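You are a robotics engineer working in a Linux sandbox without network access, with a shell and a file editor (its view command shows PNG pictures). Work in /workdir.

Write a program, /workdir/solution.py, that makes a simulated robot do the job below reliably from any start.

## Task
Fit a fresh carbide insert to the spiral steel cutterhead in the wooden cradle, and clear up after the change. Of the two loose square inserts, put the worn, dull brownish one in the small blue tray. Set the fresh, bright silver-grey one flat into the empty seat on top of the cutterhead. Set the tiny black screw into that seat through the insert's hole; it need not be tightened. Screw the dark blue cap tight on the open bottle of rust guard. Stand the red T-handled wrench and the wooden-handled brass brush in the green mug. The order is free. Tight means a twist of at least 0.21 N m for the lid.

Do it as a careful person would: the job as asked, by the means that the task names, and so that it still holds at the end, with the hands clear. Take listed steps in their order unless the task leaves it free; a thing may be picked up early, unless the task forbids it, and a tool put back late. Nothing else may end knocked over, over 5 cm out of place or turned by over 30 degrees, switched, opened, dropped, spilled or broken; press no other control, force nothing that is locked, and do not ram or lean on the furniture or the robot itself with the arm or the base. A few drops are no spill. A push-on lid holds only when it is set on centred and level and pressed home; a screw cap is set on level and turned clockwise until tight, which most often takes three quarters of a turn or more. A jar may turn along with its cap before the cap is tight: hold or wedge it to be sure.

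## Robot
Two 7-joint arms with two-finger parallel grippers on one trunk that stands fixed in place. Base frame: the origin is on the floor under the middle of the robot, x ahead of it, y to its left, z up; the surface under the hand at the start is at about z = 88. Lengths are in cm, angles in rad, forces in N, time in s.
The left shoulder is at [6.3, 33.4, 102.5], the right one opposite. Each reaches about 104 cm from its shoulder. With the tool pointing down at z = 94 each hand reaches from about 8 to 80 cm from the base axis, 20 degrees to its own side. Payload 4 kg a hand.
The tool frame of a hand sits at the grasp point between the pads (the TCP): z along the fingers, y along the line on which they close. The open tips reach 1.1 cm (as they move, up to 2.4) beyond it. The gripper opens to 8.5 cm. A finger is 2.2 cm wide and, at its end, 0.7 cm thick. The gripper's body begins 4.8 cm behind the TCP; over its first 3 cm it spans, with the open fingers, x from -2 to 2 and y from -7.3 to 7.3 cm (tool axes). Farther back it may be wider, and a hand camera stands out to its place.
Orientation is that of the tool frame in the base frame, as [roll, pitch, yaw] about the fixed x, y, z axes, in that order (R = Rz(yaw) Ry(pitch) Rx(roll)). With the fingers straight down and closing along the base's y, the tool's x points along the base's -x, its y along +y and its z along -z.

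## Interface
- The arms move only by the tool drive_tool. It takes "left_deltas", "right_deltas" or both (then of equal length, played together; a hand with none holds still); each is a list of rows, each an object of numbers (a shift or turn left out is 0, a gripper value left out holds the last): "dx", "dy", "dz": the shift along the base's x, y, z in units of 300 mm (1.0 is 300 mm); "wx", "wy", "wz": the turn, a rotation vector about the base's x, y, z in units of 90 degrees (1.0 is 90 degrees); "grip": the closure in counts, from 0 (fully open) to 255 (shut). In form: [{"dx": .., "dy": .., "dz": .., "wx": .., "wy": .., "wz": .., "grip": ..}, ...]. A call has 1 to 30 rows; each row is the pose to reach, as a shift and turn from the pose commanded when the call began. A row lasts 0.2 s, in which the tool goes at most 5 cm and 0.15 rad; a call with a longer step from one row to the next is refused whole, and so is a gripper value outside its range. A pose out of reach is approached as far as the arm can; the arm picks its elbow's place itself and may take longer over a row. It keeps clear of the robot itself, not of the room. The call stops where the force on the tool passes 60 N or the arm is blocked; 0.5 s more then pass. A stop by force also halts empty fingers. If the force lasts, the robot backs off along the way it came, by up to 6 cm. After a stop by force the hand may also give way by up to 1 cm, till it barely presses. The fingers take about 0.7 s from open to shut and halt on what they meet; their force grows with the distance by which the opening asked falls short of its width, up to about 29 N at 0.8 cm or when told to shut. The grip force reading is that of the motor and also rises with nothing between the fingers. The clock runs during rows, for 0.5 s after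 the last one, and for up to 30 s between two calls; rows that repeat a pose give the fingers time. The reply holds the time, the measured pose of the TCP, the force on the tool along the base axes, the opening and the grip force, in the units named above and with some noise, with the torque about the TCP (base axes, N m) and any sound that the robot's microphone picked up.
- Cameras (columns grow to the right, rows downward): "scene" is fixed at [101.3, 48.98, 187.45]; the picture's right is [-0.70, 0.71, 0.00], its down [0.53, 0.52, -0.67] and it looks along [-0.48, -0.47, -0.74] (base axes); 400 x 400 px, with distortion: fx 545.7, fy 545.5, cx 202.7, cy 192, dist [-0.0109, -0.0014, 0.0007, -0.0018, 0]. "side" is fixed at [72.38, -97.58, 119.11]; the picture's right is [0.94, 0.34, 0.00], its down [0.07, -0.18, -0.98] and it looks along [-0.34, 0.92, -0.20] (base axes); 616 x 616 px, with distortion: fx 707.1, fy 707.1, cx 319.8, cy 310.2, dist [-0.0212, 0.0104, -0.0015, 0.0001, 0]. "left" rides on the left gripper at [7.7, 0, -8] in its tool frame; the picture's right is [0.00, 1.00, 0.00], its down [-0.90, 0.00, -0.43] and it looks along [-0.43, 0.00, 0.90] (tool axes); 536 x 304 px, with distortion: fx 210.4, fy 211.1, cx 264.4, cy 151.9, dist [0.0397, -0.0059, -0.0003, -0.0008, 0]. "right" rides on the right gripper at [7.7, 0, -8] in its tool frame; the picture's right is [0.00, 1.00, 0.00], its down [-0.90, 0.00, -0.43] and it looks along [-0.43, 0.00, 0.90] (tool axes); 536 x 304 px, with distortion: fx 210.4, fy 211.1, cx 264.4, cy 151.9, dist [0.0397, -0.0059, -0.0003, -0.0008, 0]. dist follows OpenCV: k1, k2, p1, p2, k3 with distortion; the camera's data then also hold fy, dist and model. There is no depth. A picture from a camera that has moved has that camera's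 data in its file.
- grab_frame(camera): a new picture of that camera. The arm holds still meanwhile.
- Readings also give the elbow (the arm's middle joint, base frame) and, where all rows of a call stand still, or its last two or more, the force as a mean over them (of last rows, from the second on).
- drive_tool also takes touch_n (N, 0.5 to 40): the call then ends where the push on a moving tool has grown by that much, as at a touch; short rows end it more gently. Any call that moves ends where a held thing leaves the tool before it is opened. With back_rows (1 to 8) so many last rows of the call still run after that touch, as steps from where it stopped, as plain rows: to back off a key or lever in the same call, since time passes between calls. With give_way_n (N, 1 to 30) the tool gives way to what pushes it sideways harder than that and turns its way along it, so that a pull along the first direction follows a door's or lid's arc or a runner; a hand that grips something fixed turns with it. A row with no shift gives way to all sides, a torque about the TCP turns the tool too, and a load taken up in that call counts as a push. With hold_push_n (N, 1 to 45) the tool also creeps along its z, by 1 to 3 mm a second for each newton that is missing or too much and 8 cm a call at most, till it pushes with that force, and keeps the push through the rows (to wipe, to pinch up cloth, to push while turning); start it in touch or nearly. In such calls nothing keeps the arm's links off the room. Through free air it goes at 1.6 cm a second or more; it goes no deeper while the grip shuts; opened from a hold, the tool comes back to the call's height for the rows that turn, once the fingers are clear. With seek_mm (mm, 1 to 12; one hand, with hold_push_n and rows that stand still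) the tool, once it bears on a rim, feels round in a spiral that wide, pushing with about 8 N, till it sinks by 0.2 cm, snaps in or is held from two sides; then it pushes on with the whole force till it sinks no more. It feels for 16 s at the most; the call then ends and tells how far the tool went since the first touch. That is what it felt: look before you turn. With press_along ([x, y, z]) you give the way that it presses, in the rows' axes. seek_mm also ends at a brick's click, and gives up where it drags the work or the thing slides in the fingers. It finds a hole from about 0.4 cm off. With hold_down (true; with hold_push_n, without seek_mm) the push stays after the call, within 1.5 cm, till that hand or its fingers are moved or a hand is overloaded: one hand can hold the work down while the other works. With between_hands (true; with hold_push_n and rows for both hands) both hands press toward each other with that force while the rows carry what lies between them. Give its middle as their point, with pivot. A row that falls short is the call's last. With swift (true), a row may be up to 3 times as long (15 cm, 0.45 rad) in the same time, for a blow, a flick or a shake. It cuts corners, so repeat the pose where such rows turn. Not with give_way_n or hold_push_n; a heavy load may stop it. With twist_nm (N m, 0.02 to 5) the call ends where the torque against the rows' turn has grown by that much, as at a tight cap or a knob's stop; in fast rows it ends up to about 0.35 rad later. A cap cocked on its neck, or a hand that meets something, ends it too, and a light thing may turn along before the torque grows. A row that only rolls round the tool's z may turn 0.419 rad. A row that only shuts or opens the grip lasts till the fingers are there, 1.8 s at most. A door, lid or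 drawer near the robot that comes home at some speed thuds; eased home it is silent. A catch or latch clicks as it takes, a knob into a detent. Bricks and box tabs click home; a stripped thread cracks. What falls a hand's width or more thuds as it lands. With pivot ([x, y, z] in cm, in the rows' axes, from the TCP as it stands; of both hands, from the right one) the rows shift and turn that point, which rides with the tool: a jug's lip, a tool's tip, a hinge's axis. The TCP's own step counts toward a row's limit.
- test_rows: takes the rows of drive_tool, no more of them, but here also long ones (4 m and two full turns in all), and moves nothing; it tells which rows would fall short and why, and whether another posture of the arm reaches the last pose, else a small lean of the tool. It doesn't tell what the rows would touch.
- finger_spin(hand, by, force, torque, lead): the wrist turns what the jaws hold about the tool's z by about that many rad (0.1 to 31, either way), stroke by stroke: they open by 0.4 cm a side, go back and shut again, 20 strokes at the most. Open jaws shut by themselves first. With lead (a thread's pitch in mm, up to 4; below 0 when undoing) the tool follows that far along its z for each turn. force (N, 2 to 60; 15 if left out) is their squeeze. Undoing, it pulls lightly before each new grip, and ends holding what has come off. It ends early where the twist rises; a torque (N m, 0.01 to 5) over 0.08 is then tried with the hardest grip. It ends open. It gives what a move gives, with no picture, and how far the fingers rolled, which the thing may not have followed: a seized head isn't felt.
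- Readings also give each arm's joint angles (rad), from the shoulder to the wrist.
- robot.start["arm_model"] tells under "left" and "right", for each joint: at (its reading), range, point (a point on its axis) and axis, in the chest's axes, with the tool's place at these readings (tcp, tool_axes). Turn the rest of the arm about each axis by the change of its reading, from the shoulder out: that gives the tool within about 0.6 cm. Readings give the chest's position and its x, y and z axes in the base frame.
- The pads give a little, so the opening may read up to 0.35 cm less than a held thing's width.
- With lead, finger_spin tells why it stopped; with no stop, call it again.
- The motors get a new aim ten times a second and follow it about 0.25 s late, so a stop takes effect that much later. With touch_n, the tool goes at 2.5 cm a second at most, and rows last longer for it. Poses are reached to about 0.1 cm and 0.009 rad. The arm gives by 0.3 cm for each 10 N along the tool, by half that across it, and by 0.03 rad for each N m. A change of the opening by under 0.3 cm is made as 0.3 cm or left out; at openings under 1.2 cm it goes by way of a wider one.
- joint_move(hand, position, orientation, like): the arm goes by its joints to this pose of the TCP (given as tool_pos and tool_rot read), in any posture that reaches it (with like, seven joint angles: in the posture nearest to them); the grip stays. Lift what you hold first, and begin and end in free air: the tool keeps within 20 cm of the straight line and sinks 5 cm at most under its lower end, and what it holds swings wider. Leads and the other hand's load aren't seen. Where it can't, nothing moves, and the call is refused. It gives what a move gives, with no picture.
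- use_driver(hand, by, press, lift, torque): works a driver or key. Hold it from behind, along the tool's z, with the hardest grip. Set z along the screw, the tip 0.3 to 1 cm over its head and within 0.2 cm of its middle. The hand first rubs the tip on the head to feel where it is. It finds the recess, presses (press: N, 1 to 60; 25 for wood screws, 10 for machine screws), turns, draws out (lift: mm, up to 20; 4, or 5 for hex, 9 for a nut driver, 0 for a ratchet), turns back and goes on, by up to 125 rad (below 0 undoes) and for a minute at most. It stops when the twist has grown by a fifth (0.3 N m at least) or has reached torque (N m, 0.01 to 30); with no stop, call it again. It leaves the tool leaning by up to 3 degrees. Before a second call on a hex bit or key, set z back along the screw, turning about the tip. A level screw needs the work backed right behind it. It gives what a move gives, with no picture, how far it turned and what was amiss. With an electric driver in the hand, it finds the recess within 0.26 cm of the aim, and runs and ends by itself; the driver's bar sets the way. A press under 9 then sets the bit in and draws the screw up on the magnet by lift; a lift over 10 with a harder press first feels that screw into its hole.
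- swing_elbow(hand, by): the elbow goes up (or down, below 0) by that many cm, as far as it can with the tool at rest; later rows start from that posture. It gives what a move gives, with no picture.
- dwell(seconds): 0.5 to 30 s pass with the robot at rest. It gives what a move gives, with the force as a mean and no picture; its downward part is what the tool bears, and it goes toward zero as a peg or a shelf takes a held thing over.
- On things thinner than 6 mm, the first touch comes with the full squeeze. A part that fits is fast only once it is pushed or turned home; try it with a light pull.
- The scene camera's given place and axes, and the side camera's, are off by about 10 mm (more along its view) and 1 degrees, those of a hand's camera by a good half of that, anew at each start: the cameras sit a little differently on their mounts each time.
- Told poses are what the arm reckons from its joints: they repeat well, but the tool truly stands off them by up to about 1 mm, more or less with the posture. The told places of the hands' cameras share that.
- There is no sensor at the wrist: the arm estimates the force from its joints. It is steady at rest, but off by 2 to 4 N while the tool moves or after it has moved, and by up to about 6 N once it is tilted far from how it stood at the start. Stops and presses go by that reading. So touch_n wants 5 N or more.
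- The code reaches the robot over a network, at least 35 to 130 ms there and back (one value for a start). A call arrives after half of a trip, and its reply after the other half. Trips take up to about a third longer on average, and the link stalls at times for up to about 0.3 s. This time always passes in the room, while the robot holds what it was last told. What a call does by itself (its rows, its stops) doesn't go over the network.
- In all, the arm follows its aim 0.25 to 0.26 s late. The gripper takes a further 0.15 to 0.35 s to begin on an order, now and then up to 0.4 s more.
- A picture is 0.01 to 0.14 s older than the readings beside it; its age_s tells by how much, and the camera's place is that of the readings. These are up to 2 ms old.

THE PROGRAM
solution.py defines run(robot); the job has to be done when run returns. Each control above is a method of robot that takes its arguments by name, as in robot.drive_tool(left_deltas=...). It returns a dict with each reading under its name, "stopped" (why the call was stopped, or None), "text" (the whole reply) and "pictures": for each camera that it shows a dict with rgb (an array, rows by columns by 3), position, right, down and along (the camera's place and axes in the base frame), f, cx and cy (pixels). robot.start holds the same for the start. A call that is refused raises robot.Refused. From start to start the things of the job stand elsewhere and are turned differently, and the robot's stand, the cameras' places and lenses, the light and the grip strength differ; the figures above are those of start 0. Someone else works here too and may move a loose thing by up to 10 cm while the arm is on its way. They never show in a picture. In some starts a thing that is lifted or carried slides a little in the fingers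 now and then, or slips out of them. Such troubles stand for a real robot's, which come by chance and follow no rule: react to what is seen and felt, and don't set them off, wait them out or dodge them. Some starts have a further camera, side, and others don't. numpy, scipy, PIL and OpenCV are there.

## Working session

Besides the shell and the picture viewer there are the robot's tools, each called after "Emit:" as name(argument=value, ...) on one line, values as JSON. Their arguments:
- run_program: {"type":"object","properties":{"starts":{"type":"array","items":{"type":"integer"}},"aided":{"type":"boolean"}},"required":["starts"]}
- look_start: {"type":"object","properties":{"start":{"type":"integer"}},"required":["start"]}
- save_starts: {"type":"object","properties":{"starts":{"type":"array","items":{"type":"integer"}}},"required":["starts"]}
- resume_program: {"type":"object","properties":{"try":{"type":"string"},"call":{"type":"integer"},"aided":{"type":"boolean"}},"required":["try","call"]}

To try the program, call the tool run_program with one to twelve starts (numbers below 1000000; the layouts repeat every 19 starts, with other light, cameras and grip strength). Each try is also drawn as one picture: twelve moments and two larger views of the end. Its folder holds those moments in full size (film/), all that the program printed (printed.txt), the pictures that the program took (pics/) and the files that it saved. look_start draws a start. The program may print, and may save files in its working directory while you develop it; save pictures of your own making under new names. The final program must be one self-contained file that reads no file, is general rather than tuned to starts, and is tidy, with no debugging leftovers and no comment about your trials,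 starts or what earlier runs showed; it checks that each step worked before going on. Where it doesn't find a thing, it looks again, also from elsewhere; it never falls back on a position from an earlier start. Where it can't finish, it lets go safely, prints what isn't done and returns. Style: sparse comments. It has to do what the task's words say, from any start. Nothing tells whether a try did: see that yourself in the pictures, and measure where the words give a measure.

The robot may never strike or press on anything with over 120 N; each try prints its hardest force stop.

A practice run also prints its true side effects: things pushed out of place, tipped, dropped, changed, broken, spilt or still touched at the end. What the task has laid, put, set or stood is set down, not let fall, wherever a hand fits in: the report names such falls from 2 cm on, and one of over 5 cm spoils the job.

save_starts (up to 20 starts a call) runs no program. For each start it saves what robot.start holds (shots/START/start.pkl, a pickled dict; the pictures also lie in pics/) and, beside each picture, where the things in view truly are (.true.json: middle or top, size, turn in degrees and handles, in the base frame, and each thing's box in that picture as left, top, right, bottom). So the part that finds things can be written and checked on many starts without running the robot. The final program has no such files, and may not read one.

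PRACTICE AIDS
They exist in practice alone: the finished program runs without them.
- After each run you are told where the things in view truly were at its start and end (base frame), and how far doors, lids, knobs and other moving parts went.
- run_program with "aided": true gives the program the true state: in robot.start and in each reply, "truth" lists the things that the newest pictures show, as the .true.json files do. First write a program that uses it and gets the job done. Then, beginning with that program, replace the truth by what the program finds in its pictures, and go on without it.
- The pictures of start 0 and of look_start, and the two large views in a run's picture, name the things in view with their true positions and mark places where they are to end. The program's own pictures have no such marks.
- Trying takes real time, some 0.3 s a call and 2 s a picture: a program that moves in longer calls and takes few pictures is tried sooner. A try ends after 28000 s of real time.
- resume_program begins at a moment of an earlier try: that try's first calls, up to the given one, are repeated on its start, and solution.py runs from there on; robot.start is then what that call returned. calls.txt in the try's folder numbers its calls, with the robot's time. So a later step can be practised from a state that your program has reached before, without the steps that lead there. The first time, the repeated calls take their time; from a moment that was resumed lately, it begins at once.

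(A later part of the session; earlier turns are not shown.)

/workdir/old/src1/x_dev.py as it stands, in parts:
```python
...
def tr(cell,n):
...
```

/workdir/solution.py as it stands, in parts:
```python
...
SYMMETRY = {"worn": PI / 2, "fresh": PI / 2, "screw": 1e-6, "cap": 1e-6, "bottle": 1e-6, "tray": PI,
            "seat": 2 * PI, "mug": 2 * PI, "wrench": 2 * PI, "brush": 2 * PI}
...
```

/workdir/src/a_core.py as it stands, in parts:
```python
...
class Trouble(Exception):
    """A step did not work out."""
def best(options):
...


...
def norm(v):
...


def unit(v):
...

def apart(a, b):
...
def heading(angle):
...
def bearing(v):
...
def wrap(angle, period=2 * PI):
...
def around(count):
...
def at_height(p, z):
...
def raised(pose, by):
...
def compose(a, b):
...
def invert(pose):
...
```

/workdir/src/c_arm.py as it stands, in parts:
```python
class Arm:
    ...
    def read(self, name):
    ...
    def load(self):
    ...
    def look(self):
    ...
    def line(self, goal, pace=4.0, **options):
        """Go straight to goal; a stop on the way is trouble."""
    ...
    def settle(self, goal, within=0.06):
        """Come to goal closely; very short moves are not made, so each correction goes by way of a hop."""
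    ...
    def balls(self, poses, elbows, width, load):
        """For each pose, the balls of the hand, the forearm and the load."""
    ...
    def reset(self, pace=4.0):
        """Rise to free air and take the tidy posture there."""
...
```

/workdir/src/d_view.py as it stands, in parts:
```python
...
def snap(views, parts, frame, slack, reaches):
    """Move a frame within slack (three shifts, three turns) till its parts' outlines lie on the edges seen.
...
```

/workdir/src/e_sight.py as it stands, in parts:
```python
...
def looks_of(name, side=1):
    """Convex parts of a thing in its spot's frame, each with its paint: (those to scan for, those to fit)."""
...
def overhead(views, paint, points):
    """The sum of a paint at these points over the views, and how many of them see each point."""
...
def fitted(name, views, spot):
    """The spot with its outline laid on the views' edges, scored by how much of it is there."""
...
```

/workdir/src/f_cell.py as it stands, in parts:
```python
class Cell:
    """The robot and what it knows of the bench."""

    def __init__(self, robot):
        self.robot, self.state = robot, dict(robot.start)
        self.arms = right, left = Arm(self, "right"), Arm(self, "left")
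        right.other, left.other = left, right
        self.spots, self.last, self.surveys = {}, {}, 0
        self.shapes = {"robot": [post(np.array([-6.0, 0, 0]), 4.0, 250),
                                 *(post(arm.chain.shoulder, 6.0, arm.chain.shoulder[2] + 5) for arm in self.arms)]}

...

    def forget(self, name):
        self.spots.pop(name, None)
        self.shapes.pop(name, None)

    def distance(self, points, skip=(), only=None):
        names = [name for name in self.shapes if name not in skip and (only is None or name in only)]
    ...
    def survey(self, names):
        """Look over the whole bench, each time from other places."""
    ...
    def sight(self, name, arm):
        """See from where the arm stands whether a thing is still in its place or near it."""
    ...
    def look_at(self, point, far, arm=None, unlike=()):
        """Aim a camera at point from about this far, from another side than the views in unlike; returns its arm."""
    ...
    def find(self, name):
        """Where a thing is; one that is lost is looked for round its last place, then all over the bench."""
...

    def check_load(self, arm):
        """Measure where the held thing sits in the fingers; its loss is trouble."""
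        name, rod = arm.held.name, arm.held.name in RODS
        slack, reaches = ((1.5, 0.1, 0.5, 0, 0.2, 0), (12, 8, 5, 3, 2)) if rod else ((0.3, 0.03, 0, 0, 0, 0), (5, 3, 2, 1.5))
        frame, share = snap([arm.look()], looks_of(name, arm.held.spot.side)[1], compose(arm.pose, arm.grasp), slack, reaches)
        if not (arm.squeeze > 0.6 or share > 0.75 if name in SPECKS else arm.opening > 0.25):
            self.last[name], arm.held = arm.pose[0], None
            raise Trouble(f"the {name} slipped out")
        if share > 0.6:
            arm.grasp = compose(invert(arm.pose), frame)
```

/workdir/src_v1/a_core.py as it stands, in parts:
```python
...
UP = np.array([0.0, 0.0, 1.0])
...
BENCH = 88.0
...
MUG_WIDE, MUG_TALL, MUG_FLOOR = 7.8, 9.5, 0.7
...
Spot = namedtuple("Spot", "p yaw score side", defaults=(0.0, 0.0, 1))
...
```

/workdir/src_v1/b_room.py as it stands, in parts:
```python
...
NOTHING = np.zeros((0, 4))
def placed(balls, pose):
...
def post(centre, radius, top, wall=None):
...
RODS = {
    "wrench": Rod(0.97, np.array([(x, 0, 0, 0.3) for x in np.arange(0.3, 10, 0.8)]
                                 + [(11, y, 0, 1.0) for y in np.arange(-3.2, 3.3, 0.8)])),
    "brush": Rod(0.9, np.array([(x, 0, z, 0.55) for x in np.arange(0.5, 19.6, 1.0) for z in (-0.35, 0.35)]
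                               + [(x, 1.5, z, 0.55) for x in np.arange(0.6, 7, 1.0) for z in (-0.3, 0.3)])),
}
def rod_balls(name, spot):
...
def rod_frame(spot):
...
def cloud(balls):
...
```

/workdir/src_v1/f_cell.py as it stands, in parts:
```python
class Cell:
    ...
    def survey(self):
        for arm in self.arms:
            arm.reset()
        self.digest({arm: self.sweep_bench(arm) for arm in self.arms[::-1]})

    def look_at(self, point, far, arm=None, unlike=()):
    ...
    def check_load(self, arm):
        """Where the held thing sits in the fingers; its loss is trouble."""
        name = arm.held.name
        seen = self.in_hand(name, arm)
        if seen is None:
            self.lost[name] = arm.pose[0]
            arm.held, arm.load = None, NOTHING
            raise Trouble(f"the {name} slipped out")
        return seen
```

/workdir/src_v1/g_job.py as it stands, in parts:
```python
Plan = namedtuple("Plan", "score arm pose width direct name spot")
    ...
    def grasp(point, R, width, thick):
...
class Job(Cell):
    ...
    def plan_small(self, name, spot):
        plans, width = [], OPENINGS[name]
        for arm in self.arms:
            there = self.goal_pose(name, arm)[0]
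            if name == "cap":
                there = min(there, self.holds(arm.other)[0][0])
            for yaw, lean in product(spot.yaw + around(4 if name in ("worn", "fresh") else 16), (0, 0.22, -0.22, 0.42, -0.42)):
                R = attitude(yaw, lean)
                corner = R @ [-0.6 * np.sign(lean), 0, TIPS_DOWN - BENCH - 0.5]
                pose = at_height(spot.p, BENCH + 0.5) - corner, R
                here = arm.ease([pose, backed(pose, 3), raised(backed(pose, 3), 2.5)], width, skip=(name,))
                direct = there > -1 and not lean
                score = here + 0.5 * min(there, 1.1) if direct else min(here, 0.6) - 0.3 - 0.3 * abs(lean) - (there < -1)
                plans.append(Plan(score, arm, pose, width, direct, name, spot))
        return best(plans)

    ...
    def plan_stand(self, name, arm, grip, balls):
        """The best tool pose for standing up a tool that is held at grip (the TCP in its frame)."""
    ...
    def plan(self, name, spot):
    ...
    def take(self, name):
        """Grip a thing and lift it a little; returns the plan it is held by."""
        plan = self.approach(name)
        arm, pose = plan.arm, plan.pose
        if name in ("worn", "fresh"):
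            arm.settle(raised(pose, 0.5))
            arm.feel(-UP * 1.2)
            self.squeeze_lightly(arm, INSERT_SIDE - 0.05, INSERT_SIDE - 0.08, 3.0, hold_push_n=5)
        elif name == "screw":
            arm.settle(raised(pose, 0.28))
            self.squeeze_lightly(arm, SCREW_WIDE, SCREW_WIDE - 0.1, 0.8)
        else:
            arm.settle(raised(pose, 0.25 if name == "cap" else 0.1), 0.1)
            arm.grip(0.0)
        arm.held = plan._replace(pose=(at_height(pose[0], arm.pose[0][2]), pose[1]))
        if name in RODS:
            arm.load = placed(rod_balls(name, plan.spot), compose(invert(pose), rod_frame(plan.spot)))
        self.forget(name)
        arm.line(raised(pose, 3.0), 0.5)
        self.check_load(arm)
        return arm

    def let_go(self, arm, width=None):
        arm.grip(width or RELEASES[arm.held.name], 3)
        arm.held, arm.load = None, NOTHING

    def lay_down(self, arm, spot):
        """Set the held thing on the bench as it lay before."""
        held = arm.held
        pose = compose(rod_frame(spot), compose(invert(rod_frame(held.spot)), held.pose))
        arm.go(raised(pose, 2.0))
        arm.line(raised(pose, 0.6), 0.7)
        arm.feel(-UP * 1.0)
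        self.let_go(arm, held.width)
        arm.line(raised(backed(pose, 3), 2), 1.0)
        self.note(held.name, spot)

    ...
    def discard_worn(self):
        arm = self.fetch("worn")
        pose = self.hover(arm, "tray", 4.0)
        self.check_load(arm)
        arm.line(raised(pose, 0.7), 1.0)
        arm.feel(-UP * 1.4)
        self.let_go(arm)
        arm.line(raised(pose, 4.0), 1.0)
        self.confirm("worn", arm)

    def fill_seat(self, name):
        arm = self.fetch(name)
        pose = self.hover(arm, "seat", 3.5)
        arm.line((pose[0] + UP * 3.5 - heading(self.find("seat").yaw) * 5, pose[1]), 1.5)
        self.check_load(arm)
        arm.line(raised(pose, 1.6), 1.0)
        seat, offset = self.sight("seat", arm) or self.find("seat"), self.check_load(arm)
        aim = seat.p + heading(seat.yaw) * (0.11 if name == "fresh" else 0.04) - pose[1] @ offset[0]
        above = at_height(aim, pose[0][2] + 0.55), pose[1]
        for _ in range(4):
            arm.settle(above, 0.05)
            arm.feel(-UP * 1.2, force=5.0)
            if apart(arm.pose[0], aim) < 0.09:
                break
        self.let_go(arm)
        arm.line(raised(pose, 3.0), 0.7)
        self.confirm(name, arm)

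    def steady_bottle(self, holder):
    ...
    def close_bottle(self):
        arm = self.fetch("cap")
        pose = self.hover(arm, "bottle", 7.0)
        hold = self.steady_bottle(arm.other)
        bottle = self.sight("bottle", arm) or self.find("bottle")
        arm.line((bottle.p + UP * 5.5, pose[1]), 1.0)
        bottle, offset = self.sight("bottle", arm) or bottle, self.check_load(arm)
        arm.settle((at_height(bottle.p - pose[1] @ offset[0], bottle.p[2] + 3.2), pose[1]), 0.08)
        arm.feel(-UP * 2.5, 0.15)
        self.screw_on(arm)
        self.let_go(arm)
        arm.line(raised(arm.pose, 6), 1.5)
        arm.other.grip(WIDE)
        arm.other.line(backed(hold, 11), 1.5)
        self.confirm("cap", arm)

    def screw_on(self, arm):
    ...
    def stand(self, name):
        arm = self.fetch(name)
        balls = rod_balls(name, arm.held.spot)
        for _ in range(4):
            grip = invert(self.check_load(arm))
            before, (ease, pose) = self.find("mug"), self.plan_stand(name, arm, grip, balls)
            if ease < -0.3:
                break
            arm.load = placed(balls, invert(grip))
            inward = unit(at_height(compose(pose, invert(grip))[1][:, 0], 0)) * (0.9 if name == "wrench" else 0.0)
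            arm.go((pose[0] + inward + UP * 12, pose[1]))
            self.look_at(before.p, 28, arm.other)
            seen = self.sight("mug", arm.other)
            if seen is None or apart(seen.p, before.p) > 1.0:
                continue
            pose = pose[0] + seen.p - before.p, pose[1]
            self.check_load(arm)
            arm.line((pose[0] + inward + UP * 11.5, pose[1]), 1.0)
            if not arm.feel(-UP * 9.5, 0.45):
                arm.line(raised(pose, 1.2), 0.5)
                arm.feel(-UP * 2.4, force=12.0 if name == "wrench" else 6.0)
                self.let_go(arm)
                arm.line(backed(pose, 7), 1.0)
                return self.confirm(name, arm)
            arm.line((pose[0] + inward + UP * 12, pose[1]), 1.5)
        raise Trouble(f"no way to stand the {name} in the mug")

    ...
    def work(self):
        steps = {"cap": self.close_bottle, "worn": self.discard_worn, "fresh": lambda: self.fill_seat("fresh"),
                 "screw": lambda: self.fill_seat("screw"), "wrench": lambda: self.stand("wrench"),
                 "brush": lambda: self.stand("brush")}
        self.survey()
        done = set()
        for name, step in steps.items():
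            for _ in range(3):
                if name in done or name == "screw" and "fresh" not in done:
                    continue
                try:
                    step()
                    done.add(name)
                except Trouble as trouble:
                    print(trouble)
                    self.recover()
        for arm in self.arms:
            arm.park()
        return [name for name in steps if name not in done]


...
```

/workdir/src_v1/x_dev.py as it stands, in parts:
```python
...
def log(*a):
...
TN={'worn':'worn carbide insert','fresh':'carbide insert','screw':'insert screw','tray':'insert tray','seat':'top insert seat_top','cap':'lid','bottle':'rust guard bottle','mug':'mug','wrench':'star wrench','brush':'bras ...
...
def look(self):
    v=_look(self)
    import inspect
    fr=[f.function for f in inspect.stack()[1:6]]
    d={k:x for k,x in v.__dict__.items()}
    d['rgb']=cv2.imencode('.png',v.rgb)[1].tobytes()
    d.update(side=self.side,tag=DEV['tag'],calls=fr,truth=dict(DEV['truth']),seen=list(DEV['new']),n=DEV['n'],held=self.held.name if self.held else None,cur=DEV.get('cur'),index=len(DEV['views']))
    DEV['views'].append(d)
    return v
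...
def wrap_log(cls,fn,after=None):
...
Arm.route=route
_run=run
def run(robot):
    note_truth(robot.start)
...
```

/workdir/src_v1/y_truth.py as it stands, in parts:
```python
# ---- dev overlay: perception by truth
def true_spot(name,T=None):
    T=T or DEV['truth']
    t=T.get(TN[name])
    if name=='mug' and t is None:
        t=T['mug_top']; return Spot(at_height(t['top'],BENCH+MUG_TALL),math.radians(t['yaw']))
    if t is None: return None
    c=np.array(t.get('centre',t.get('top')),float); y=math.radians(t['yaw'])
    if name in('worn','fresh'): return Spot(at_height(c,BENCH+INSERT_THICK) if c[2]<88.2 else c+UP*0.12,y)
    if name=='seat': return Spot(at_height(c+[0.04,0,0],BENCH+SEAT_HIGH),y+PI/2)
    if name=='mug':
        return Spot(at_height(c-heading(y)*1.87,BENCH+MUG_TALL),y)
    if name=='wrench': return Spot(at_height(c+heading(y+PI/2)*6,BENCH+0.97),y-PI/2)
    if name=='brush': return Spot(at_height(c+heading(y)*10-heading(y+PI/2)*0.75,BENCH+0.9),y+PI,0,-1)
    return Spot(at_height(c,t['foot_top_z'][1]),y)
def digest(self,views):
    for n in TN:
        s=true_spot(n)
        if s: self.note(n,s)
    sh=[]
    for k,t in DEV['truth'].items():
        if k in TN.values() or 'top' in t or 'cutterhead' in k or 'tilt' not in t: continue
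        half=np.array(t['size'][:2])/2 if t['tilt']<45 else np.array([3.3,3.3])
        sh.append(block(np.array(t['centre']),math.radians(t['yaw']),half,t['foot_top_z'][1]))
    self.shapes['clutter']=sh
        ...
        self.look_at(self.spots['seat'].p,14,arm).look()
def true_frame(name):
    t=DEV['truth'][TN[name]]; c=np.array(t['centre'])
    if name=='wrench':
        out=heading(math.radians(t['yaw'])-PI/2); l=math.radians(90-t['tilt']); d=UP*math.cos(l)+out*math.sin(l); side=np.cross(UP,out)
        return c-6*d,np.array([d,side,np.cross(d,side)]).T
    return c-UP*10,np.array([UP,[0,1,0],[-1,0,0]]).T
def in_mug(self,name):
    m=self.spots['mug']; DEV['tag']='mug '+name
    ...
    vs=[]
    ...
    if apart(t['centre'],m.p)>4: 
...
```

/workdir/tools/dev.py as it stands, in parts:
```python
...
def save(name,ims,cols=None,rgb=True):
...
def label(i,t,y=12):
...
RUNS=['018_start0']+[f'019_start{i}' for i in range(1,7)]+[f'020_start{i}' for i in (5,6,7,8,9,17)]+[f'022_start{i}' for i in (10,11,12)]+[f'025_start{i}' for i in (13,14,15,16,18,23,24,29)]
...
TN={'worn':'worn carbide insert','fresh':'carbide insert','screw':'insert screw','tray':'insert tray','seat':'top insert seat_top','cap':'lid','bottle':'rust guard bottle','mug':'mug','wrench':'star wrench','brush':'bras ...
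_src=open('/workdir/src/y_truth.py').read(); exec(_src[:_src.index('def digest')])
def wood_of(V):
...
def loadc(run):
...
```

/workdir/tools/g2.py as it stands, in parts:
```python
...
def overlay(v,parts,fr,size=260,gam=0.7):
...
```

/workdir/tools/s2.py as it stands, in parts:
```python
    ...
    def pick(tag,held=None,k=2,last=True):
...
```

```bash
cd /workdir; python3 - <<'E'
s=open('src/f_cell.py').read()
a=s.index('    def check_load(self')
s=s[:a]+'''    def measure_load(self, arm, views=()):
        """See where the held thing sits in the fingers; returns whether it was made out."""
        name = arm.held.name
        slack, reaches = (((1.5, 0.1, 0.5, 0, 0.2, 0), (12, 8, 5, 3, 2)) if name in RODS else
                          ((0.3, 0.02, 0, 0, 0, 0), (5, 3, 2, 1.5)))
        parts = looks_of(name, arm.held.spot.side)[1]
        frame, share = snap([arm.look(), *views], parts, compose(arm.pose, arm.grasp), slack, reaches)
        if share > 0.6:
            arm.grasp = compose(invert(arm.pose), frame)
        return share > 0.6

    def check_load(self, arm):
        """The loss of the held thing is trouble."""
        name = arm.held.name
        if not (arm.squeeze > 0.6 or self.measure_load(arm) if name in SPECKS else arm.opening > 0.25):
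            self.last[name], arm.held = arm.pose[0], None
            raise Trouble(f"the {name} slipped out")

    def confirm(self, name, arm, spot, within):
        """See that a thing rests where it was set."""
        seen = fitted(name, [arm.look()], spot)
        if seen.score < 0.5 or apart(seen.p, spot.p) > within:
            self.last[name] = spot.p
            raise Trouble(f"the {name} is not where it was set")

    def confirm_standing(self, name, arm):
        """See from two sides that a tool stands in the mug, and note the room it takes."""
        mug = self.find("mug")
        views, window = [each.look() for each in self.arms], (mug.p[:2], (5.5, 5.5))
        self.shapes[name] = [post(mug.p, 5.0, BENCH + (12.5 if name == "wrench" else 21))]
        for attempt in range(3):
            if attempt:
                views.append(self.look_at(mug.p, 30, unlike=views).look())
            frame, share = standing(name, views, mug, window)
            if share > 0.45:
                self.shapes[name] = [cloud(placed(RODS[name].balls, frame))]
                return
        del self.shapes[name]
        self.last[name] = mug.p
        raise Trouble(f"the {name} does not stand in the mug")
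'''
s=s.replace('''    def forget(self, name):
        self.spots.pop(name, None)
        self.shapes.pop(name, None)

''','')
open('src/f_cell.py','w').write(s)

s=open('src/g_job.py').read()
def R(a,b):
    global s
    assert s.count(a)==1,(a,s.count(a)); s=s.replace(a,b)
R('''    def __init__(self, robot):
        super().__init__(robot)
        self.lost = {}

''','')
R("plans.append(Plan(score, arm, pose, width, direct, name, spot))\n        return best(plans)","plans.append(Plan(score, arm, pose, width, direct, name, spot._replace(yaw=yaw)))\n        return best(plans)")
R('''        arm.held = plan._replace(pose=(at_height(pose[0], arm.pose[0][2]), pose[1]))
        if name in RODS:
            arm.load = placed(rod_balls(name, plan.spot), compose(invert(pose), rod_frame(plan.spot)))
        self.forget(name)
        arm.line(raised(pose, 3.0), 0.5)
        self.check_load(arm)
''','''        arm.held = plan
        arm.grasp = compose(invert((at_height(pose[0], arm.pose[0][2]), pose[1])), rod_frame(plan.spot))
        del self.spots[name], self.shapes[name]
        arm.line(raised(pose, 3.0), 0.5)
        self.check_load(arm)
        self.measure_load(arm)
''')
R('"""Grip a thing and lift it a little; returns the plan it is held by."""','"""Grip a thing and lift it a little; returns the arm that holds it."""')
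R("        arm.held, arm.load = None, NOTHING\n",'''        (p, R), arm.held = compose(arm.pose, arm.grasp), None
        return Spot(p, bearing(R[:, 0]))
''')
R('''        pose = compose(rod_frame(spot), compose(invert(rod_frame(held.spot)), held.pose))
''','''        pose = compose(rod_frame(spot), invert(arm.grasp))
''')
R('''        held = arm.held
        grip = compose(invert(rod_frame(held.spot)), held.pose)
''','''        held, grip = arm.held, invert(arm.grasp)
''')
R('''        self.let_go(arm)
        arm.line(raised(pose, 4.0), 1.0)
        self.confirm("worn", arm)
''','''        spot = self.let_go(arm)
        arm.line(raised(pose, 3.0), 1.0)
        self.confirm("worn", arm, spot, 0.6)
''')
R('''heading(self.find("seat").yaw) * 5, pose[1]), 1.5)
        self.check_load(arm)
        arm.line(raised(pose, 1.6), 1.0)
        seat, offset = self.sight("seat", arm) or self.find("seat"), self.check_load(arm)
        aim = seat.p + heading(seat.yaw) * (0.11 if name == "fresh" else 0.04) - pose[1] @ offset[0]
''','''heading(self.find("seat").yaw) * 8, pose[1]), 1.5)
        self.measure_load(arm)
        arm.line(raised(pose, 3.5), 1.5)
        arm.line(raised(pose, 1.6), 1.0)
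        seat = self.sight("seat", arm) or self.find("seat")
        self.check_load(arm)
        aim = seat.p + heading(seat.yaw) * (0.11 if name == "fresh" else 0.04) - pose[1][:, 0] * arm.grasp[0][0]
''')
R('''        arm.line(raised(pose, 3.0), 0.7)
        self.confirm(name, arm)
''','''        arm.line(raised(pose, 2.0), 0.7)
        self.confirm(name, arm, seat._replace(p=seat.p + UP * TOPS[name]), 0.2)
''')
R('''        bottle = self.sight("bottle", arm) or self.find("bottle")
        arm.line((bottle.p + UP * 5.5, pose[1]), 1.0)
        bottle, offset = self.sight("bottle", arm) or bottle, self.check_load(arm)
        arm.settle((at_height(bottle.p - pose[1] @ offset[0], bottle.p[2] + 3.2), pose[1]), 0.08)
''','''        bottle = self.sight("bottle", arm) or self.find("bottle")
        self.check_load(arm)
        arm.settle((at_height(bottle.p - pose[1][:, 0] * arm.grasp[0][0], bottle.p[2] + 3.2), pose[1]), 0.08)
''')
R('''        self.confirm("cap", arm)
''','''        self.confirm("cap", arm, bottle._replace(p=bottle.p + UP * 0.35), 0.6)
''')
R('''            grip = invert(self.check_load(arm))
            before, (ease, pose) = self.find("mug"), self.plan_stand(name, arm, grip, balls)
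            if ease < -0.3:
                break
            arm.load = placed(balls, invert(grip))
            inward = unit(at_height(compose(pose, invert(grip))[1][:, 0], 0)) * (0.9 if name == "wrench" else 0.0)
''','''            grasp, before = arm.grasp, self.find("mug")
            ease, pose = self.plan_stand(name, arm, invert(grasp), balls)
            if ease < -0.3:
                break
            inward = unit(at_height(compose(pose, grasp)[1][:, 0], 0)) * (0.9 if name == "wrench" else 0.0)
''')
R('''            if seen is None or apart(seen.p, before.p) > 1.0:
                continue
            pose = pose[0] + seen.p - before.p, pose[1]
            self.check_load(arm)
''','''            self.check_load(arm)
            self.measure_load(arm, [arm.other.look()])
            if seen is None or apart(seen.p, before.p) > 1.0 or norm(arm.grasp[0] - grasp[0]) > 0.8:
                continue
            pose = pose[0] + seen.p - before.p - pose[1] @ (arm.grasp[0] - grasp[0]), pose[1]
''')
R("                return self.confirm(name, arm)\n","                return self.confirm_standing(name, arm)\n")
R("        self.survey()\n","        for arm in self.arms:\n            arm.reset()\n        self.survey(TOPS)\n")
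open('src/g_job.py','w').write(s)
E
cd tools; cat > d12.py <<'E'
from dev import *
ims=[]
for r in sys.argv[2:]:
    V,T=loadc(r)
    for v in V:
        if v.tag.startswith(sys.argv[1]) : ims.append(label(cv2.resize(v.rgb,None,fx=0.66,fy=0.66,interpolation=cv2.INTER_AREA),f'{r} {v.index} {v.side} {v.tag}'))
save('a',ims[:12],3 if len(ims)<10 else 4)
E
python3 - <<'E'
from dev import *
ims=[]
for r in ['025_start14','025_start16','025_start23']:
    V,T=loadc(r)
    for v in V:
        if v.tag in('confirm wrench','confirm brush'): ims.append(label(cv2.resize(v.rgb,None,fx=0.62,fy=0.62,interpolation=cv2.INTER_AREA),f'{r} {v.index} {v.side} {v.tag}'))
save('a',ims[:12],4)
E
```

```text
(no output)
```

View /workdir/view/a.png

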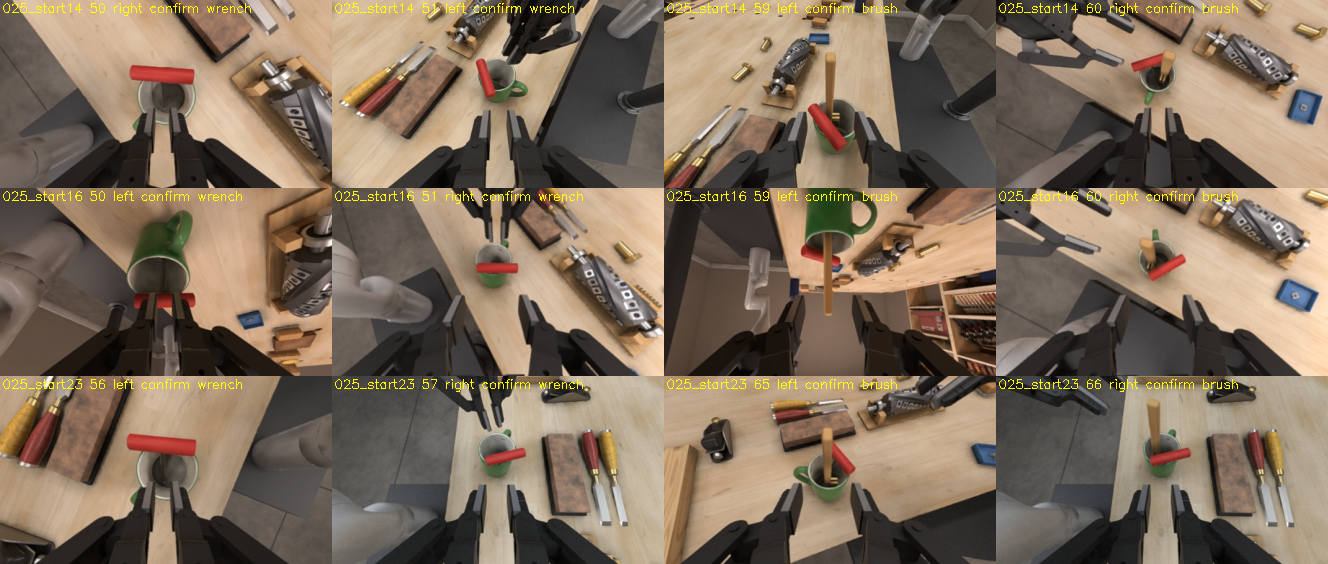

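```bash
cd /workdir; cat >> src/e_sight.py <<'E'


def standing(name, views, mug):
    """The likeliest frame of a tool that stands in the mug, and how much of its upper part is seen there."""
    feet, heads = ((heading(around(count)) * np.array(radii)[:, None, None]).reshape(-1, 3)
                   for count, radii in ((18, (0.8, 2.0, 3.1)), (30, (0.5, 1.3, 2.1, 2.9, 3.7, 4.5))))
    along = (heads + UP * 10 - feet[:, None]).reshape(-1, 3)
    across = np.cross(UP, along) + [1e-6, 0, 0]
    frames = np.stack([axis / np.linalg.norm(axis, axis=1, keepdims=True) for axis in (along, across, np.cross(along, across))], -1)
    feet = np.repeat(feet, len(heads), 0) + at_height(mug.p, BENCH + MUG_FLOOR + 0.2)
    marks = RODS[name].balls[RODS[name].balls[:, 0] > 10.5]
    marks = (marks[:, None, :3] + 0.55 * marks[:, None, 3:] * np.vstack([np.eye(3), -np.eye(3)])).reshape(-1, 3)
    total, seen = overhead(views, "red" if name == "wrench" else "tan", feet[:, None] + marks @ frames.transpose(0, 2, 1))
    merit = total.sum(1) / np.maximum(seen.sum(1), 1.5 * len(marks))
    at = merit.argmax()
    return (feet[at], frames[at]), merit[at]
E
sed -i 's/views, window = \[each.look() for each in self.arms\], (mug.p\[:2\], (5.5, 5.5))/views = [each.look() for each in self.arms]/; s/standing(name, views, mug, window)/standing(name, views, mug)/' src/f_cell.py
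cd tools; cat > d13.py <<'E'
from dev import *
_s=open('/workdir/src/y_truth.py').read(); exec(_s[_s.index('def true_frame'):_s.index('def in_mug')])
for r in RUNS[-11:]:
    V,T=loadc(r)
    for n in RODS:
        L=[v for v in V if v.tag=='confirm '+n][-2:]
        if len(L)<2: continue
        DEV={'truth':L[-1].truth}; m=true_spot('mug',V[11].truth); t=time.time()
        f,s=standing(n,L,m); tf=true_frame(n); o='brush' if n=='wrench' else 'wrench'
        pre=[v for v in V if v.tag=='sight mug'][:1]
        print(r,n,round(float(s),2),'foot',round(norm(f[0]-tf[0]),1),'head',round(norm(f[0]+11*f[1][:,0]-tf[0]-11*tf[1][:,0]),1),'yaw',round(np.degrees(wrap(bearing(f[1][:,0])-bearing(tf[1][:,0])))) if n=='wrench' else '', 'absent brush',round(float(standing(o,L,m)[1]),2) if n=='wrench' else '',round(time.time()-t,1))
E
python3 d13.py
```

```text
025_start13 wrench 1.0 foot 0.4 head 0.4 yaw 1 absent brush 0.19 0.3
025_start13 brush 0.99 foot 2.0 head 1.0 yaw  absent brush  0.1
025_start14 wrench 1.0 foot 0.5 head 0.2 yaw 3 absent brush 0.39 0.2
025_start14 brush 0.99 foot 1.2 head 0.8 yaw  absent brush  0.1
025_start15 wrench 0.98 foot 0.7 head 0.8 yaw 1 absent brush 0.22 0.2
025_start15 brush 0.99 foot 1.6 head 0.9 yaw  absent brush  0.1
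025_start16 wrench 0.95 foot 0.4 head 0.2 yaw -4 absent brush 0.09 0.2
025_start16 brush 0.99 foot 2.0 head 0.9 yaw  absent brush  0.1
025_start18 wrench 0.98 foot 1.3 head 0.4 yaw -2 absent brush 0.07 0.2
025_start18 brush 1.0 foot 1.0 head 0.6 yaw  absent brush  0.1
025_start23 wrench 1.0 foot 0.6 head 0.5 yaw -1 absent brush 0.11 0.2
025_start23 brush 0.98 foot 0.8 head 0.6 yaw  absent brush  0.1
025_start24 wrench 1.0 foot 0.8 head 0.3 yaw -4 absent brush 0.13 0.2
025_start24 brush 0.99 foot 1.7 head 1.1 yaw  absent brush  0.1
025_start29 wrench 1.0 foot 1.6 head 0.6 yaw -1 absent brush 0.17 0.2
025_start29 brush 1.0 foot 2.1 head 1.1 yaw  absent brush  0.1
```

```bash
cd /workdir; sed -i 's/if share > 0.45:/if share > 0.65:/' src/f_cell.py; python3 - <<'E'
s=open('src/x_dev.py').read()
s=s.replace("d={k:x for k,x in v.__dict__.items()}","d={k:x for k,x in v.__dict__.items() if k not in('paints','free')}")
s=s.replace("fr=[f.function for f in inspect.stack()[1:6]]","fr=[f.function for f in inspect.stack()[1:7] if f.function not in('g','<listcomp>','glance')]")
s=s.replace("cur=DEV.get('cur'),","cur=DEV.get('cur'),grasp=self.grasp,spots={k:tuple(x) for k,x in self.cell.spots.items()},")
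s=s.replace("tag=DEV['tag'],","tag=fr[0]+' '+str(DEV.get('what')),")
y=open('src/y_truth.py').read()
ts=y[y.index('def true_spot'):y.index('def digest')]
s=s.replace("_run=run\n",ts+'''def err(name,spot):
    try: t=true_spot(name)
    except Exception: t=None
    if spot is None: return 'NONE'+(' true %s'%t.p if t else '')
    e=f'score {spot.score:.2f} at {np.round(spot.p[:2],1)} yaw {math.degrees(spot.yaw):.0f}'
    if t: e+=f' err {np.round((spot.p-t.p)[:2],2)} {math.degrees(wrap(spot.yaw-t.yaw,SYMMETRY[name])):.0f}'+(' BIG' if apart(spot.p,t.p)>0.45 else '')
    return e
def tagged(fn,pick):
    f=getattr(Cell,fn)
    def g(self,*a,**k):
        DEV['what']=pick(a); return f(self,*a,**k)
    setattr(Cell,fn,g)
for fn in ('sight','find','confirm','confirm_standing'): tagged(fn,lambda a:a[0])
tagged('measure_load',lambda a:a[0].held.name)
wrap_log(Cell,'sight',lambda s,r,a,t:log('  sight',a[0],'v%d'%(len(DEV['views'])-1),err(a[0],r)))
wrap_log(Cell,'locate',lambda s,r,a,t:log('  locate',a[0],len(a[1]),err(a[0],r),'cpu',t))
wrap_log(Cell,'confirm'); wrap_log(Cell,'confirm_standing'); wrap_log(Cell,'find')
_snap=snap
def snap(*a):
    r=_snap(*a); DEV['snap']=r; return r
def load_log(s,r,a,t):
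    arm=a[0]; n=arm.held.name; tr=DEV['truth'].get(TN[n]); e=''
    if tr and TN[n] in DEV['new']:
        c=arm.pose[1].T@(np.array(tr['centre'])-arm.pose[0]); m=arm.grasp[0]+arm.grasp[1]@({'wrench':[6,0,0],'brush':[10,-0.75,0]}.get(n,[0,0,-TOPS[n]/2]))
        e=f"err {np.round(m-c,2)} tilt {tr['tilt']}"
    log('  load',n,'v%d'%(len(DEV['views'])-1),'share',DEV['snap'][1],arm.grasp[0],'pitch',math.degrees(math.asin(arm.grasp[1][2,0])),e,'open',arm.opening,arm.squeeze)
wrap_log(Cell,'measure_load',load_log)
_confirm=Cell.confirm
def confirm(self,name,arm,spot,within):
    try: _confirm(self,name,arm,spot,within)
    finally: log('  confirm',name,'v%d'%(len(DEV['views'])-1),'share',DEV['snap'][1],'off',(DEV['snap'][0][0]-spot.p)[:2])
Cell.confirm=confirm
_standing=standing
def standing(*a):
    r=_standing(*a); log('  standing',a[0],float(r[1]),'foot',r[0][0]-a[2].p,'lean',math.degrees(math.acos(r[0][1][2,0]))); return r
wrap_log(Arm,'calibrate',lambda s,r,a,t:log('  calibrated',s.side,DEV['snap'][1],'wood',s.wood))
_run=run
''')
open('src/x_dev.py','w').write(s)
E
tools/build.sh src/x_dev.py; python3 -m pyflakes solution.py 2>/dev/null | head
```

```text
1606 solution.py
```

Emit:
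run_program(starts=[0], aided=true)

```text
start 0: the program ran to its end; ended at 453 s after 229 calls; force stops 0; side effects: none; picture: runs/026_start0/film.png
truly, at the start (base frame, cm): worn carbide insert middle [44.7, -28.6, 88.1], turned 27.0 degrees; insert tray middle [50.5, -13.4, 88.8], turned -170.0 degrees; carbide insert middle [44.2, -38.1, 88.1], turned 96.0 degrees; top insert seat top [52.9, 7.0, 95.2], turned -108.0 degrees; insert screw middle [46.1, -19.1, 88.4], turned 156.0 degrees; rust guard bottle middle [35.7, -49.0, 96.1], turned 50.0 degrees; star wrench middle [65.6, -16.4, 88.9], turned -129.0 degrees; mug top [33.8, 3.9, 88.7], turned 60.0 degrees; brass brush middle [61.1, 6.9, 88.9], turned -87.0 degrees; helical cutterhead middle [52.9, 8.0, 92.3], turned -90.0 degrees; mug middle [34.7, 5.5, 92.7], turned 60.0 degrees; lid middle [30.0, -25.0, 88.8], turned -90.0 degrees; cutterhead cradle middle [52.9, 7.0, 90.3], turned -90.0 degrees; polishing block middle [53.4, -26.0, 89.6], turned -5.0 degrees; walnut panel middle [55.9, -39.0, 88.9], turned -90.0 degrees; bench dog middle [68.4, 11.9, 89.1], turned -10.0 degrees
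truly, at the end (base frame, cm): worn carbide insert middle [50.4, -13.3, 88.5], turned -80.0 degrees; insert tray middle [50.5, -13.4, 88.8], turned -170.0 degrees; carbide insert middle [53.0, 6.9, 95.4], turned -17.0 degrees; top insert seat top [52.9, 7.0, 95.2], turned -108.0 degrees; insert screw middle [53.0, 7.0, 95.6], turned 46.0 degrees; rust guard bottle middle [35.7, -49.0, 96.1], turned 50.0 degrees; star wrench middle [34.7, 3.9, 94.3], turned -16.0 degrees; mug top [33.8, 3.9, 88.7], turned 60.0 degrees; brass brush middle [33.0, 5.2, 98.7], turned -31.0 degrees; lid middle [35.7, -49.0, 103.8], turned 175.0 degrees; beech blank middle [32.4, -63.0, 90.0], turned -85.0 degrees; wax tin lid middle [45.4, -65.0, 91.6], turned -90.0 degrees; wax tin middle [45.4, -65.0, 89.9], turned -90.0 degrees; pine board middle [41.5, 74.0, 89.4], turned -90.0 degrees; sanding block middle [53.4, -55.0, 89.5], turned -5.0 degrees; low-angle block plane middle [58.4, 63.5, 90.6], turned -86.0 degrees
the fresh slipped out
all done
```

```bash
cd /workdir; cut -c1-175 runs/026_start0/log.txt | grep -v "squeeze\|feel\|touch\|reset"
```

```text
  calibrated left 1.0 wood [5.02 0.32 0.02]
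  calibrated right 1.0 wood [5.07 0.35 0.04]
  locate cap 12 score 0.80 at [ 30.1 -25. ] yaw 0 err [0.06 0.01] 0 cpu 1.24
  locate bottle 12 score 0.90 at [ 35.7 -49. ] yaw 0 err [-0.04 -0.02] 0 cpu 1.99
  locate tray 12 score 0.99 at [ 50.5 -13.4] yaw 10 err [-0.03 -0.01] 0 cpu 0.92
  locate mug 12 score 0.48 at [33.8  3.9] yaw 60 err [0.05 0.06] 0 cpu 1.35
  locate seat 12 score 0.97 at [52.9  7. ] yaw -18 err [-0.04 -0.03] 0 cpu 3.66
  locate worn 12 score 0.87 at [ 44.7 -28.6] yaw 28 err [-0.04  0.04] 1 cpu 1.9
  locate fresh 12 score 1.00 at [ 44.1 -38. ] yaw 6 err [-0.06  0.06] -0 cpu 1.9
  locate screw 12 score 1.00 at [ 46.1 -19.1] yaw 0 err [-0.02 -0.01] 0 cpu 1.95
  locate wrench 12 score 0.84 at [ 70.1 -20.4] yaw 139 err [-0.18 -0.23] -2 cpu 2.3
  locate brush 12 score 0.70 at [60.9 -3.3] yaw 93 err [-0.02 -0.18] 0 cpu 6.71
== step cap #34 t 64.3
  sight cap v12 score 0.83 at [ 30. -25.] yaw 0 err [ 0.02 -0.04] 0
  sight cap v13 score 0.79 at [ 30.  -25.1] yaw 0 err [-0.   -0.05] 0
  plan cap right 0.98 True [ 30.  -25.1  90.4] yaw 0 lean 0 cpu 0.35
  load cap v14 share 0.57 [0.   0.   0.98] pitch 0.0 err [0.05 0.07 0.02] tilt 0 open 2.96 29.2
  took right #43 t 100.7 [ 29.96 -25.06  93.46] F [ 1.1  0.2 -0.6] open 2.96 29.2
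  sight bottle v15 score 0.87 at [ 35.7 -49. ] yaw 0 err [-0.05  0.02] 0
  sight bottle v16 score 0.86 at [ 35.7 -49. ] yaw 0 err [-0.04  0.03] 0
  hold [ 35.7 -49.   95. ] yaw -105 lean 66
  holding left #52 t 120.3 [ 35.67 -48.98  95.06] F [-0.2 -1.1  1.2] open 5.71 28.7
  sight bottle v17 score 0.81 at [ 35.6 -48.9] yaw 0 err [0.02 0.06] 0
   # 56 finger_spin 164.0 ['fingers rolled: 5.131', 'strokes: 4', 'stopped: the twist at the wrist rose to the torque asked for']
  confirm cap v18 share 0.57 off [ 0.12 -0.17]
   result cap {'centre': [35.7, -49.0, 103.8], 'yaw': 175.0, 'tilt': 0, 'foot_top_z': [103.0, 104.6]}
== step worn #61 t 170.8
  sight worn v19 score 0.96 at [ 44.7 -28.6] yaw 27 err [0.01 0.02] -0
  sight worn v20 score 0.68 at [ 44.7 -28.6] yaw 26 err [ 0. -0.] -1
  plan worn right 1.55 True [ 44.7 -28.6  90.4] yaw 26 lean 0 cpu 0.18
   # 72 drive_tool 193.2 ['stopped in row 4 (right hand): the held thing left the tool; the commanded pose is now the measured one']
  load worn v21 share 0.7 [-0.15 -0.    2.14] pitch 0.0 err [-0.04 -0.01  0.05] tilt 0 open 1.47 6.0
  took right #76 t 198.8 [ 44.68 -28.65  93.12] F [-0.3  1.4 -2.5] open 1.47 6.0
  sight tray v22 score 0.93 at [ 50.5 -13.4] yaw 10 err [-0.05 -0.04] 0
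  confirm worn v23 share 1.0 off [-0.01  0.08]
   result worn {'centre': [50.4, -13.3, 88.5], 'yaw': -80.0, 'tilt': 0, 'foot_top_z': [88.4, 88.6]}
== step fresh #83 t 211.3
  sight fresh v24 score 1.00 at [ 44.1 -38.1] yaw 6 err [-0.1  -0.03] 0
  sight fresh v25 score 1.00 at [ 44.1 -38.1] yaw 6 err [-0.11 -0.03] -0
  plan fresh right 1.53 True [ 44.1 -38.1  90.4] yaw 6 lean 0 cpu 0.15
   # 91 drive_tool 225.2 ['stopped in row 4 (right hand): the held thing left the tool; the commanded pose is now the measured one']
   # 94 drive_tool 232.3 ['stopped in row 4 (right hand): the held thing left the tool; the commanded pose is now the measured one']
   # 95 drive_tool 232.9 ['stopped in row 1 (right hand): the held thing left the tool; the commanded pose is now the measured one']
  load fresh v26 share 0.6 [0.   0.   2.38] pitch 0.0 err [ 0.02 -0.6  -0.34] tilt 0 open 1.41 0.0
  TROUBLE in take the fresh slipped out
== step fresh #98 t 235.6
  locate fresh 2 score 1.00 at [ 44.3 -38.8] yaw 5 err [-0.02 -0.16] -0 cpu 0.45
  sight fresh v29 score 1.00 at [ 44.2 -38.6] yaw 5 err [-0.07 -0.05] 0
  sight fresh v30 score 0.90 at [ 44.2 -38.6] yaw 5 err [-0.11 -0.05] 0
  plan fresh right 1.53 True [ 44.2 -38.6  90.4] yaw 5 lean 0 cpu 0.75
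  load fresh v31 share 1.0 [-0.08 -0.    2.12] pitch -0.0 err [-0.06 -0.05  0.03] tilt 1 open 1.47 6.6
  took right #115 t 263.2 [ 44.12 -38.64  93.11] F [ 1.9  0.1 -1.3] open 1.47 6.6
  sight seat v32 score 1.00 at [52.9  7. ] yaw -18 err [ 0.01 -0.02] 0
  load fresh v33 share 1.0 [-0.1  -0.    2.12] pitch 0.0 err [ 0.   -0.04  0.  ] tilt 0 open 1.47 6.1
  sight seat v34 score 1.00 at [52.9  7. ] yaw -18 err [-0.   -0.04] 0
  confirm fresh v35 share 1.0 off [ 0.09 -0.05]
   result fresh {'centre': [53.0, 6.9, 95.4], 'yaw': -17.0, 'tilt': 0, 'foot_top_z': [95.2, 95.5]}
== step screw #129 t 284.4
  locate screw 1 NONE true [ 41.1 -22.1  88.8] cpu 0.2
  sight screw v36 NONE true [ 41.1 -22.1  88.8]
  locate screw 2 score 1.00 at [ 40.2 -22.6] yaw 0 err [ 0.04 -0.05] -0 cpu 0.39
  sight screw v39 score 1.00 at [ 40.2 -22.6] yaw 0 err [0.02 0.03] -0
  sight screw v40 score 0.94 at [ 40.2 -22.6] yaw 0 err [-0.04  0.03] -0
  plan screw left 1.54 True [ 40.2 -22.6  90.4] yaw 0 lean 0 cpu 1.3
  load screw v41 share 0.86 [ 0.02 -0.    1.89] pitch -0.0 err [-0.02  0.01  0.01] tilt 2 open 0.97 3.1
  took left #152 t 325.8 [ 40.16 -22.61  93.37] F [ 0.1 -0.7  0.9] open 0.97 3.1
  sight seat v42 score 0.99 at [52.9  7. ] yaw -18 err [-0.01  0.01] 0
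  load screw v43 share 0.93 [ 0.06 -0.    1.89] pitch -0.0 err [ 0.02  0.08 -0.01] tilt 2 open 0.97 3.3
  sight seat v44 score 0.96 at [52.9  7. ] yaw -18 err [-0.04  0.02] 0
  confirm screw v45 share 0.82 off [ 0.05 -0.06]
   result screw {'centre': [53.0, 7.0, 95.6], 'yaw': 46.0, 'tilt': 0, 'foot_top_z': [95.2, 96.0]}
== step wrench #168 t 349.8
  sight wrench v46 score 0.97 at [ 70.3 -20.2] yaw 141 err [ 0.04 -0.04] -0
  sight wrench v47 score 0.90 at [ 70.3 -20.2] yaw 141 err [ 0.03 -0.02] 0
  plan wrench left 1.03 True [ 63.4 -14.6  90.6] yaw -39 lean 39 cpu 0.18
  load wrench v48 share 0.99 [ 5.3  -0.01  6.71] pitch -37.89 err [-0.58  0.   -0.16] tilt 1 open 0.53 26.2
  took left #177 t 361.3 [ 63.35 -14.59  93.56] F [-0.4 -1.7 -0.6] open 0.53 26.2
  sight mug v49 score 0.48 at [33.8  3.8] yaw 60 err [ 0.01 -0.13] 0
  load wrench v51 share 0.86 [ 5.33 -0.02  7.71] pitch -43.17 err [-0.06 -0.03  0.34] tilt 60 open 0.53 26.8
  sight mug v52 score 0.39 at [33.8  3.7] yaw 60 err [ 0.05 -0.14] 0
  load wrench v54 share 0.89 [ 5.03 -0.02  7.99] pitch -45.38 err [-0.29 -0.03  0.53] tilt 55 open 0.53 26.5
  standing wrench 0.91 foot [ 1.55  2.68 -8.6 ] lean 28.73
   result wrench {'centre': [34.7, 3.9, 94.3], 'yaw': -16.0, 'tilt': 58, 'foot_top_z': [88.6, 99.9]}
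== step brush #195 t 391.1
  sight brush v57 score 0.76 at [61.  -3.3] yaw 93 err [ 0.09 -0.17] -0
  sight brush v58 score 0.78 at [61.  -3.3] yaw 93 err [ 0.15 -0.14] 0
  plan brush left 0.77 True [60.7 11.8 91. ] yaw -84 lean 29 cpu 0.44
  load brush v59 share 0.64 [12.41 -0.19  9.09] pitch -27.88 err [ 0.16 -0.1   0.1 ] tilt 78 open 1.2 28.9
  took left #205 t 410.6 [60.69 11.83 94.04] F [-0.5 -0.5  0.2] open 1.2 28.9
  locate mug 1 NONE true [33.765       3.88053249 97.5       ] cpu 0.03
  sight mug v60 NONE true [33.765       3.88053249 97.5       ]
  load brush v62 share 0.5 [12.41 -0.19  9.09] pitch -27.88 err [ 0.2 -0.1  0.2] tilt 90 open 1.2 28.7
  locate mug 2 score 0.41 at [33.9  4.3] yaw 60 err [0.09 0.4 ] 0 cpu 0.1
  sight mug v65 score 0.50 at [33.8  4.3] yaw 60 err [0.05 0.45] 0 BIG
  load brush v67 share 0.52 [12.41 -0.19  9.09] pitch -27.88 err [ 0.22 -0.1   0.19] tilt 90 open 1.2 28.9
  standing brush 1.0 foot [-0.4  -0.69 -8.6 ] lean 1.88
   result brush {'centre': [33.0, 5.2, 98.7], 'yaw': -31.0, 'tilt': 90, 'foot_top_z': [88.7, 108.7]}
end # 229 t 453.4 cpu 31.21 views 70
```

View /workdir/runs/026_start0/film.png

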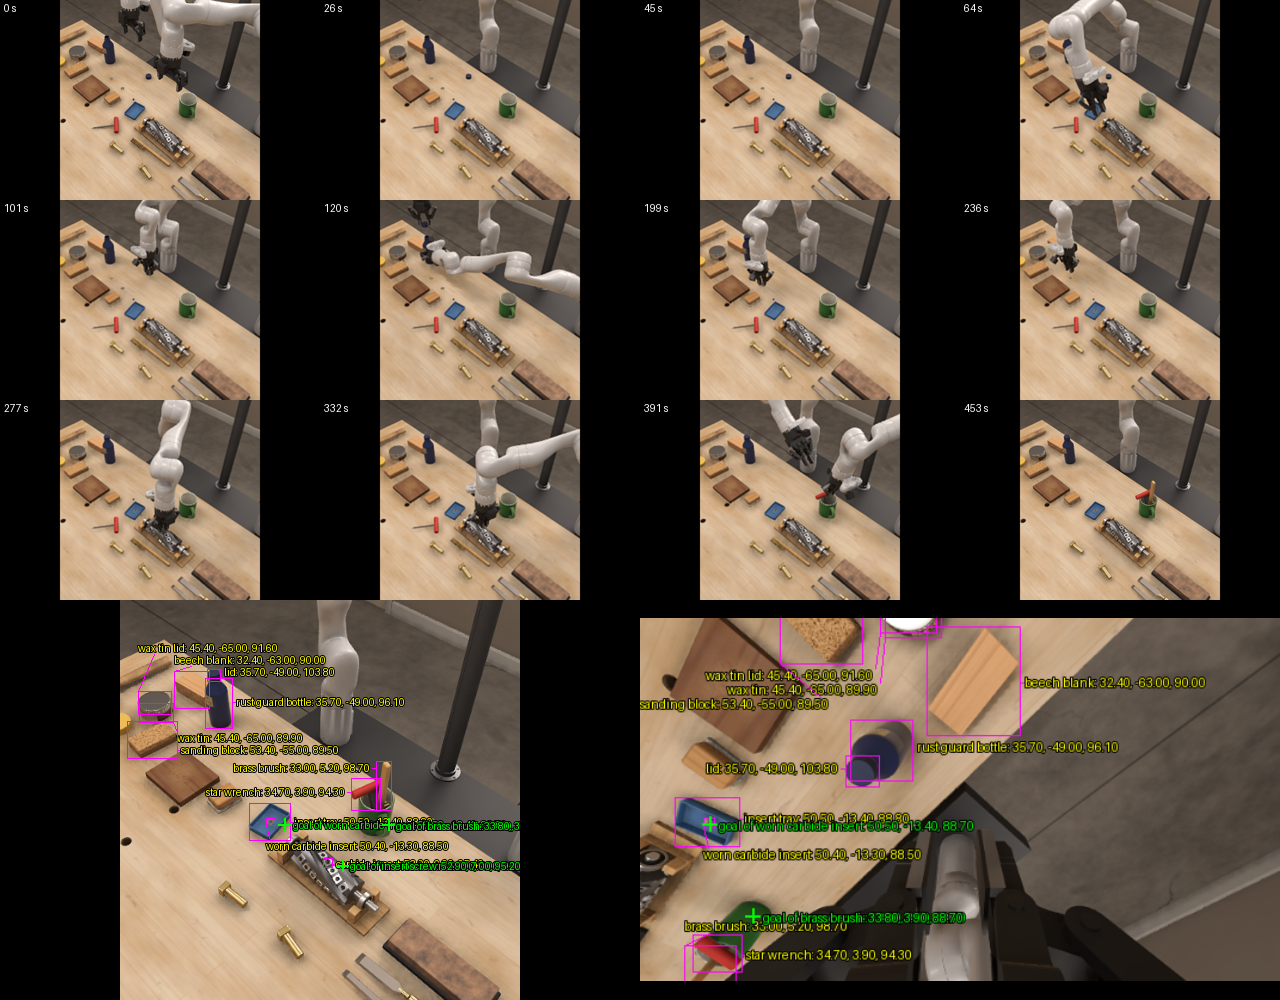

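```bash
cd /workdir/tools; cat > d14.py <<'E'
from g2 import *
V,T=load('026_start0'); ims=[]
for i,j in ((48,48),(51,51),(50,51),(54,54),(53,54)):
    v=V[i]; w=V[j]; g=w.grasp; f=compose(w.tool,g)
    if i==48: g0=g
    ims.append(label(overlay(v,looks_of('wrench')[1],compose(w.tool,g0),300),f'{i} as picked'))
for i in (49,60,65):
    v=V[i]; s=true_spot('mug',V[11].truth); ims.append(label(overlay(v,looks_of('mug')[1],rod_frame(s),300),f'{i} truth'))
save('a',ims,4)
E
python3 d14.py
```

```text
(no output)
```

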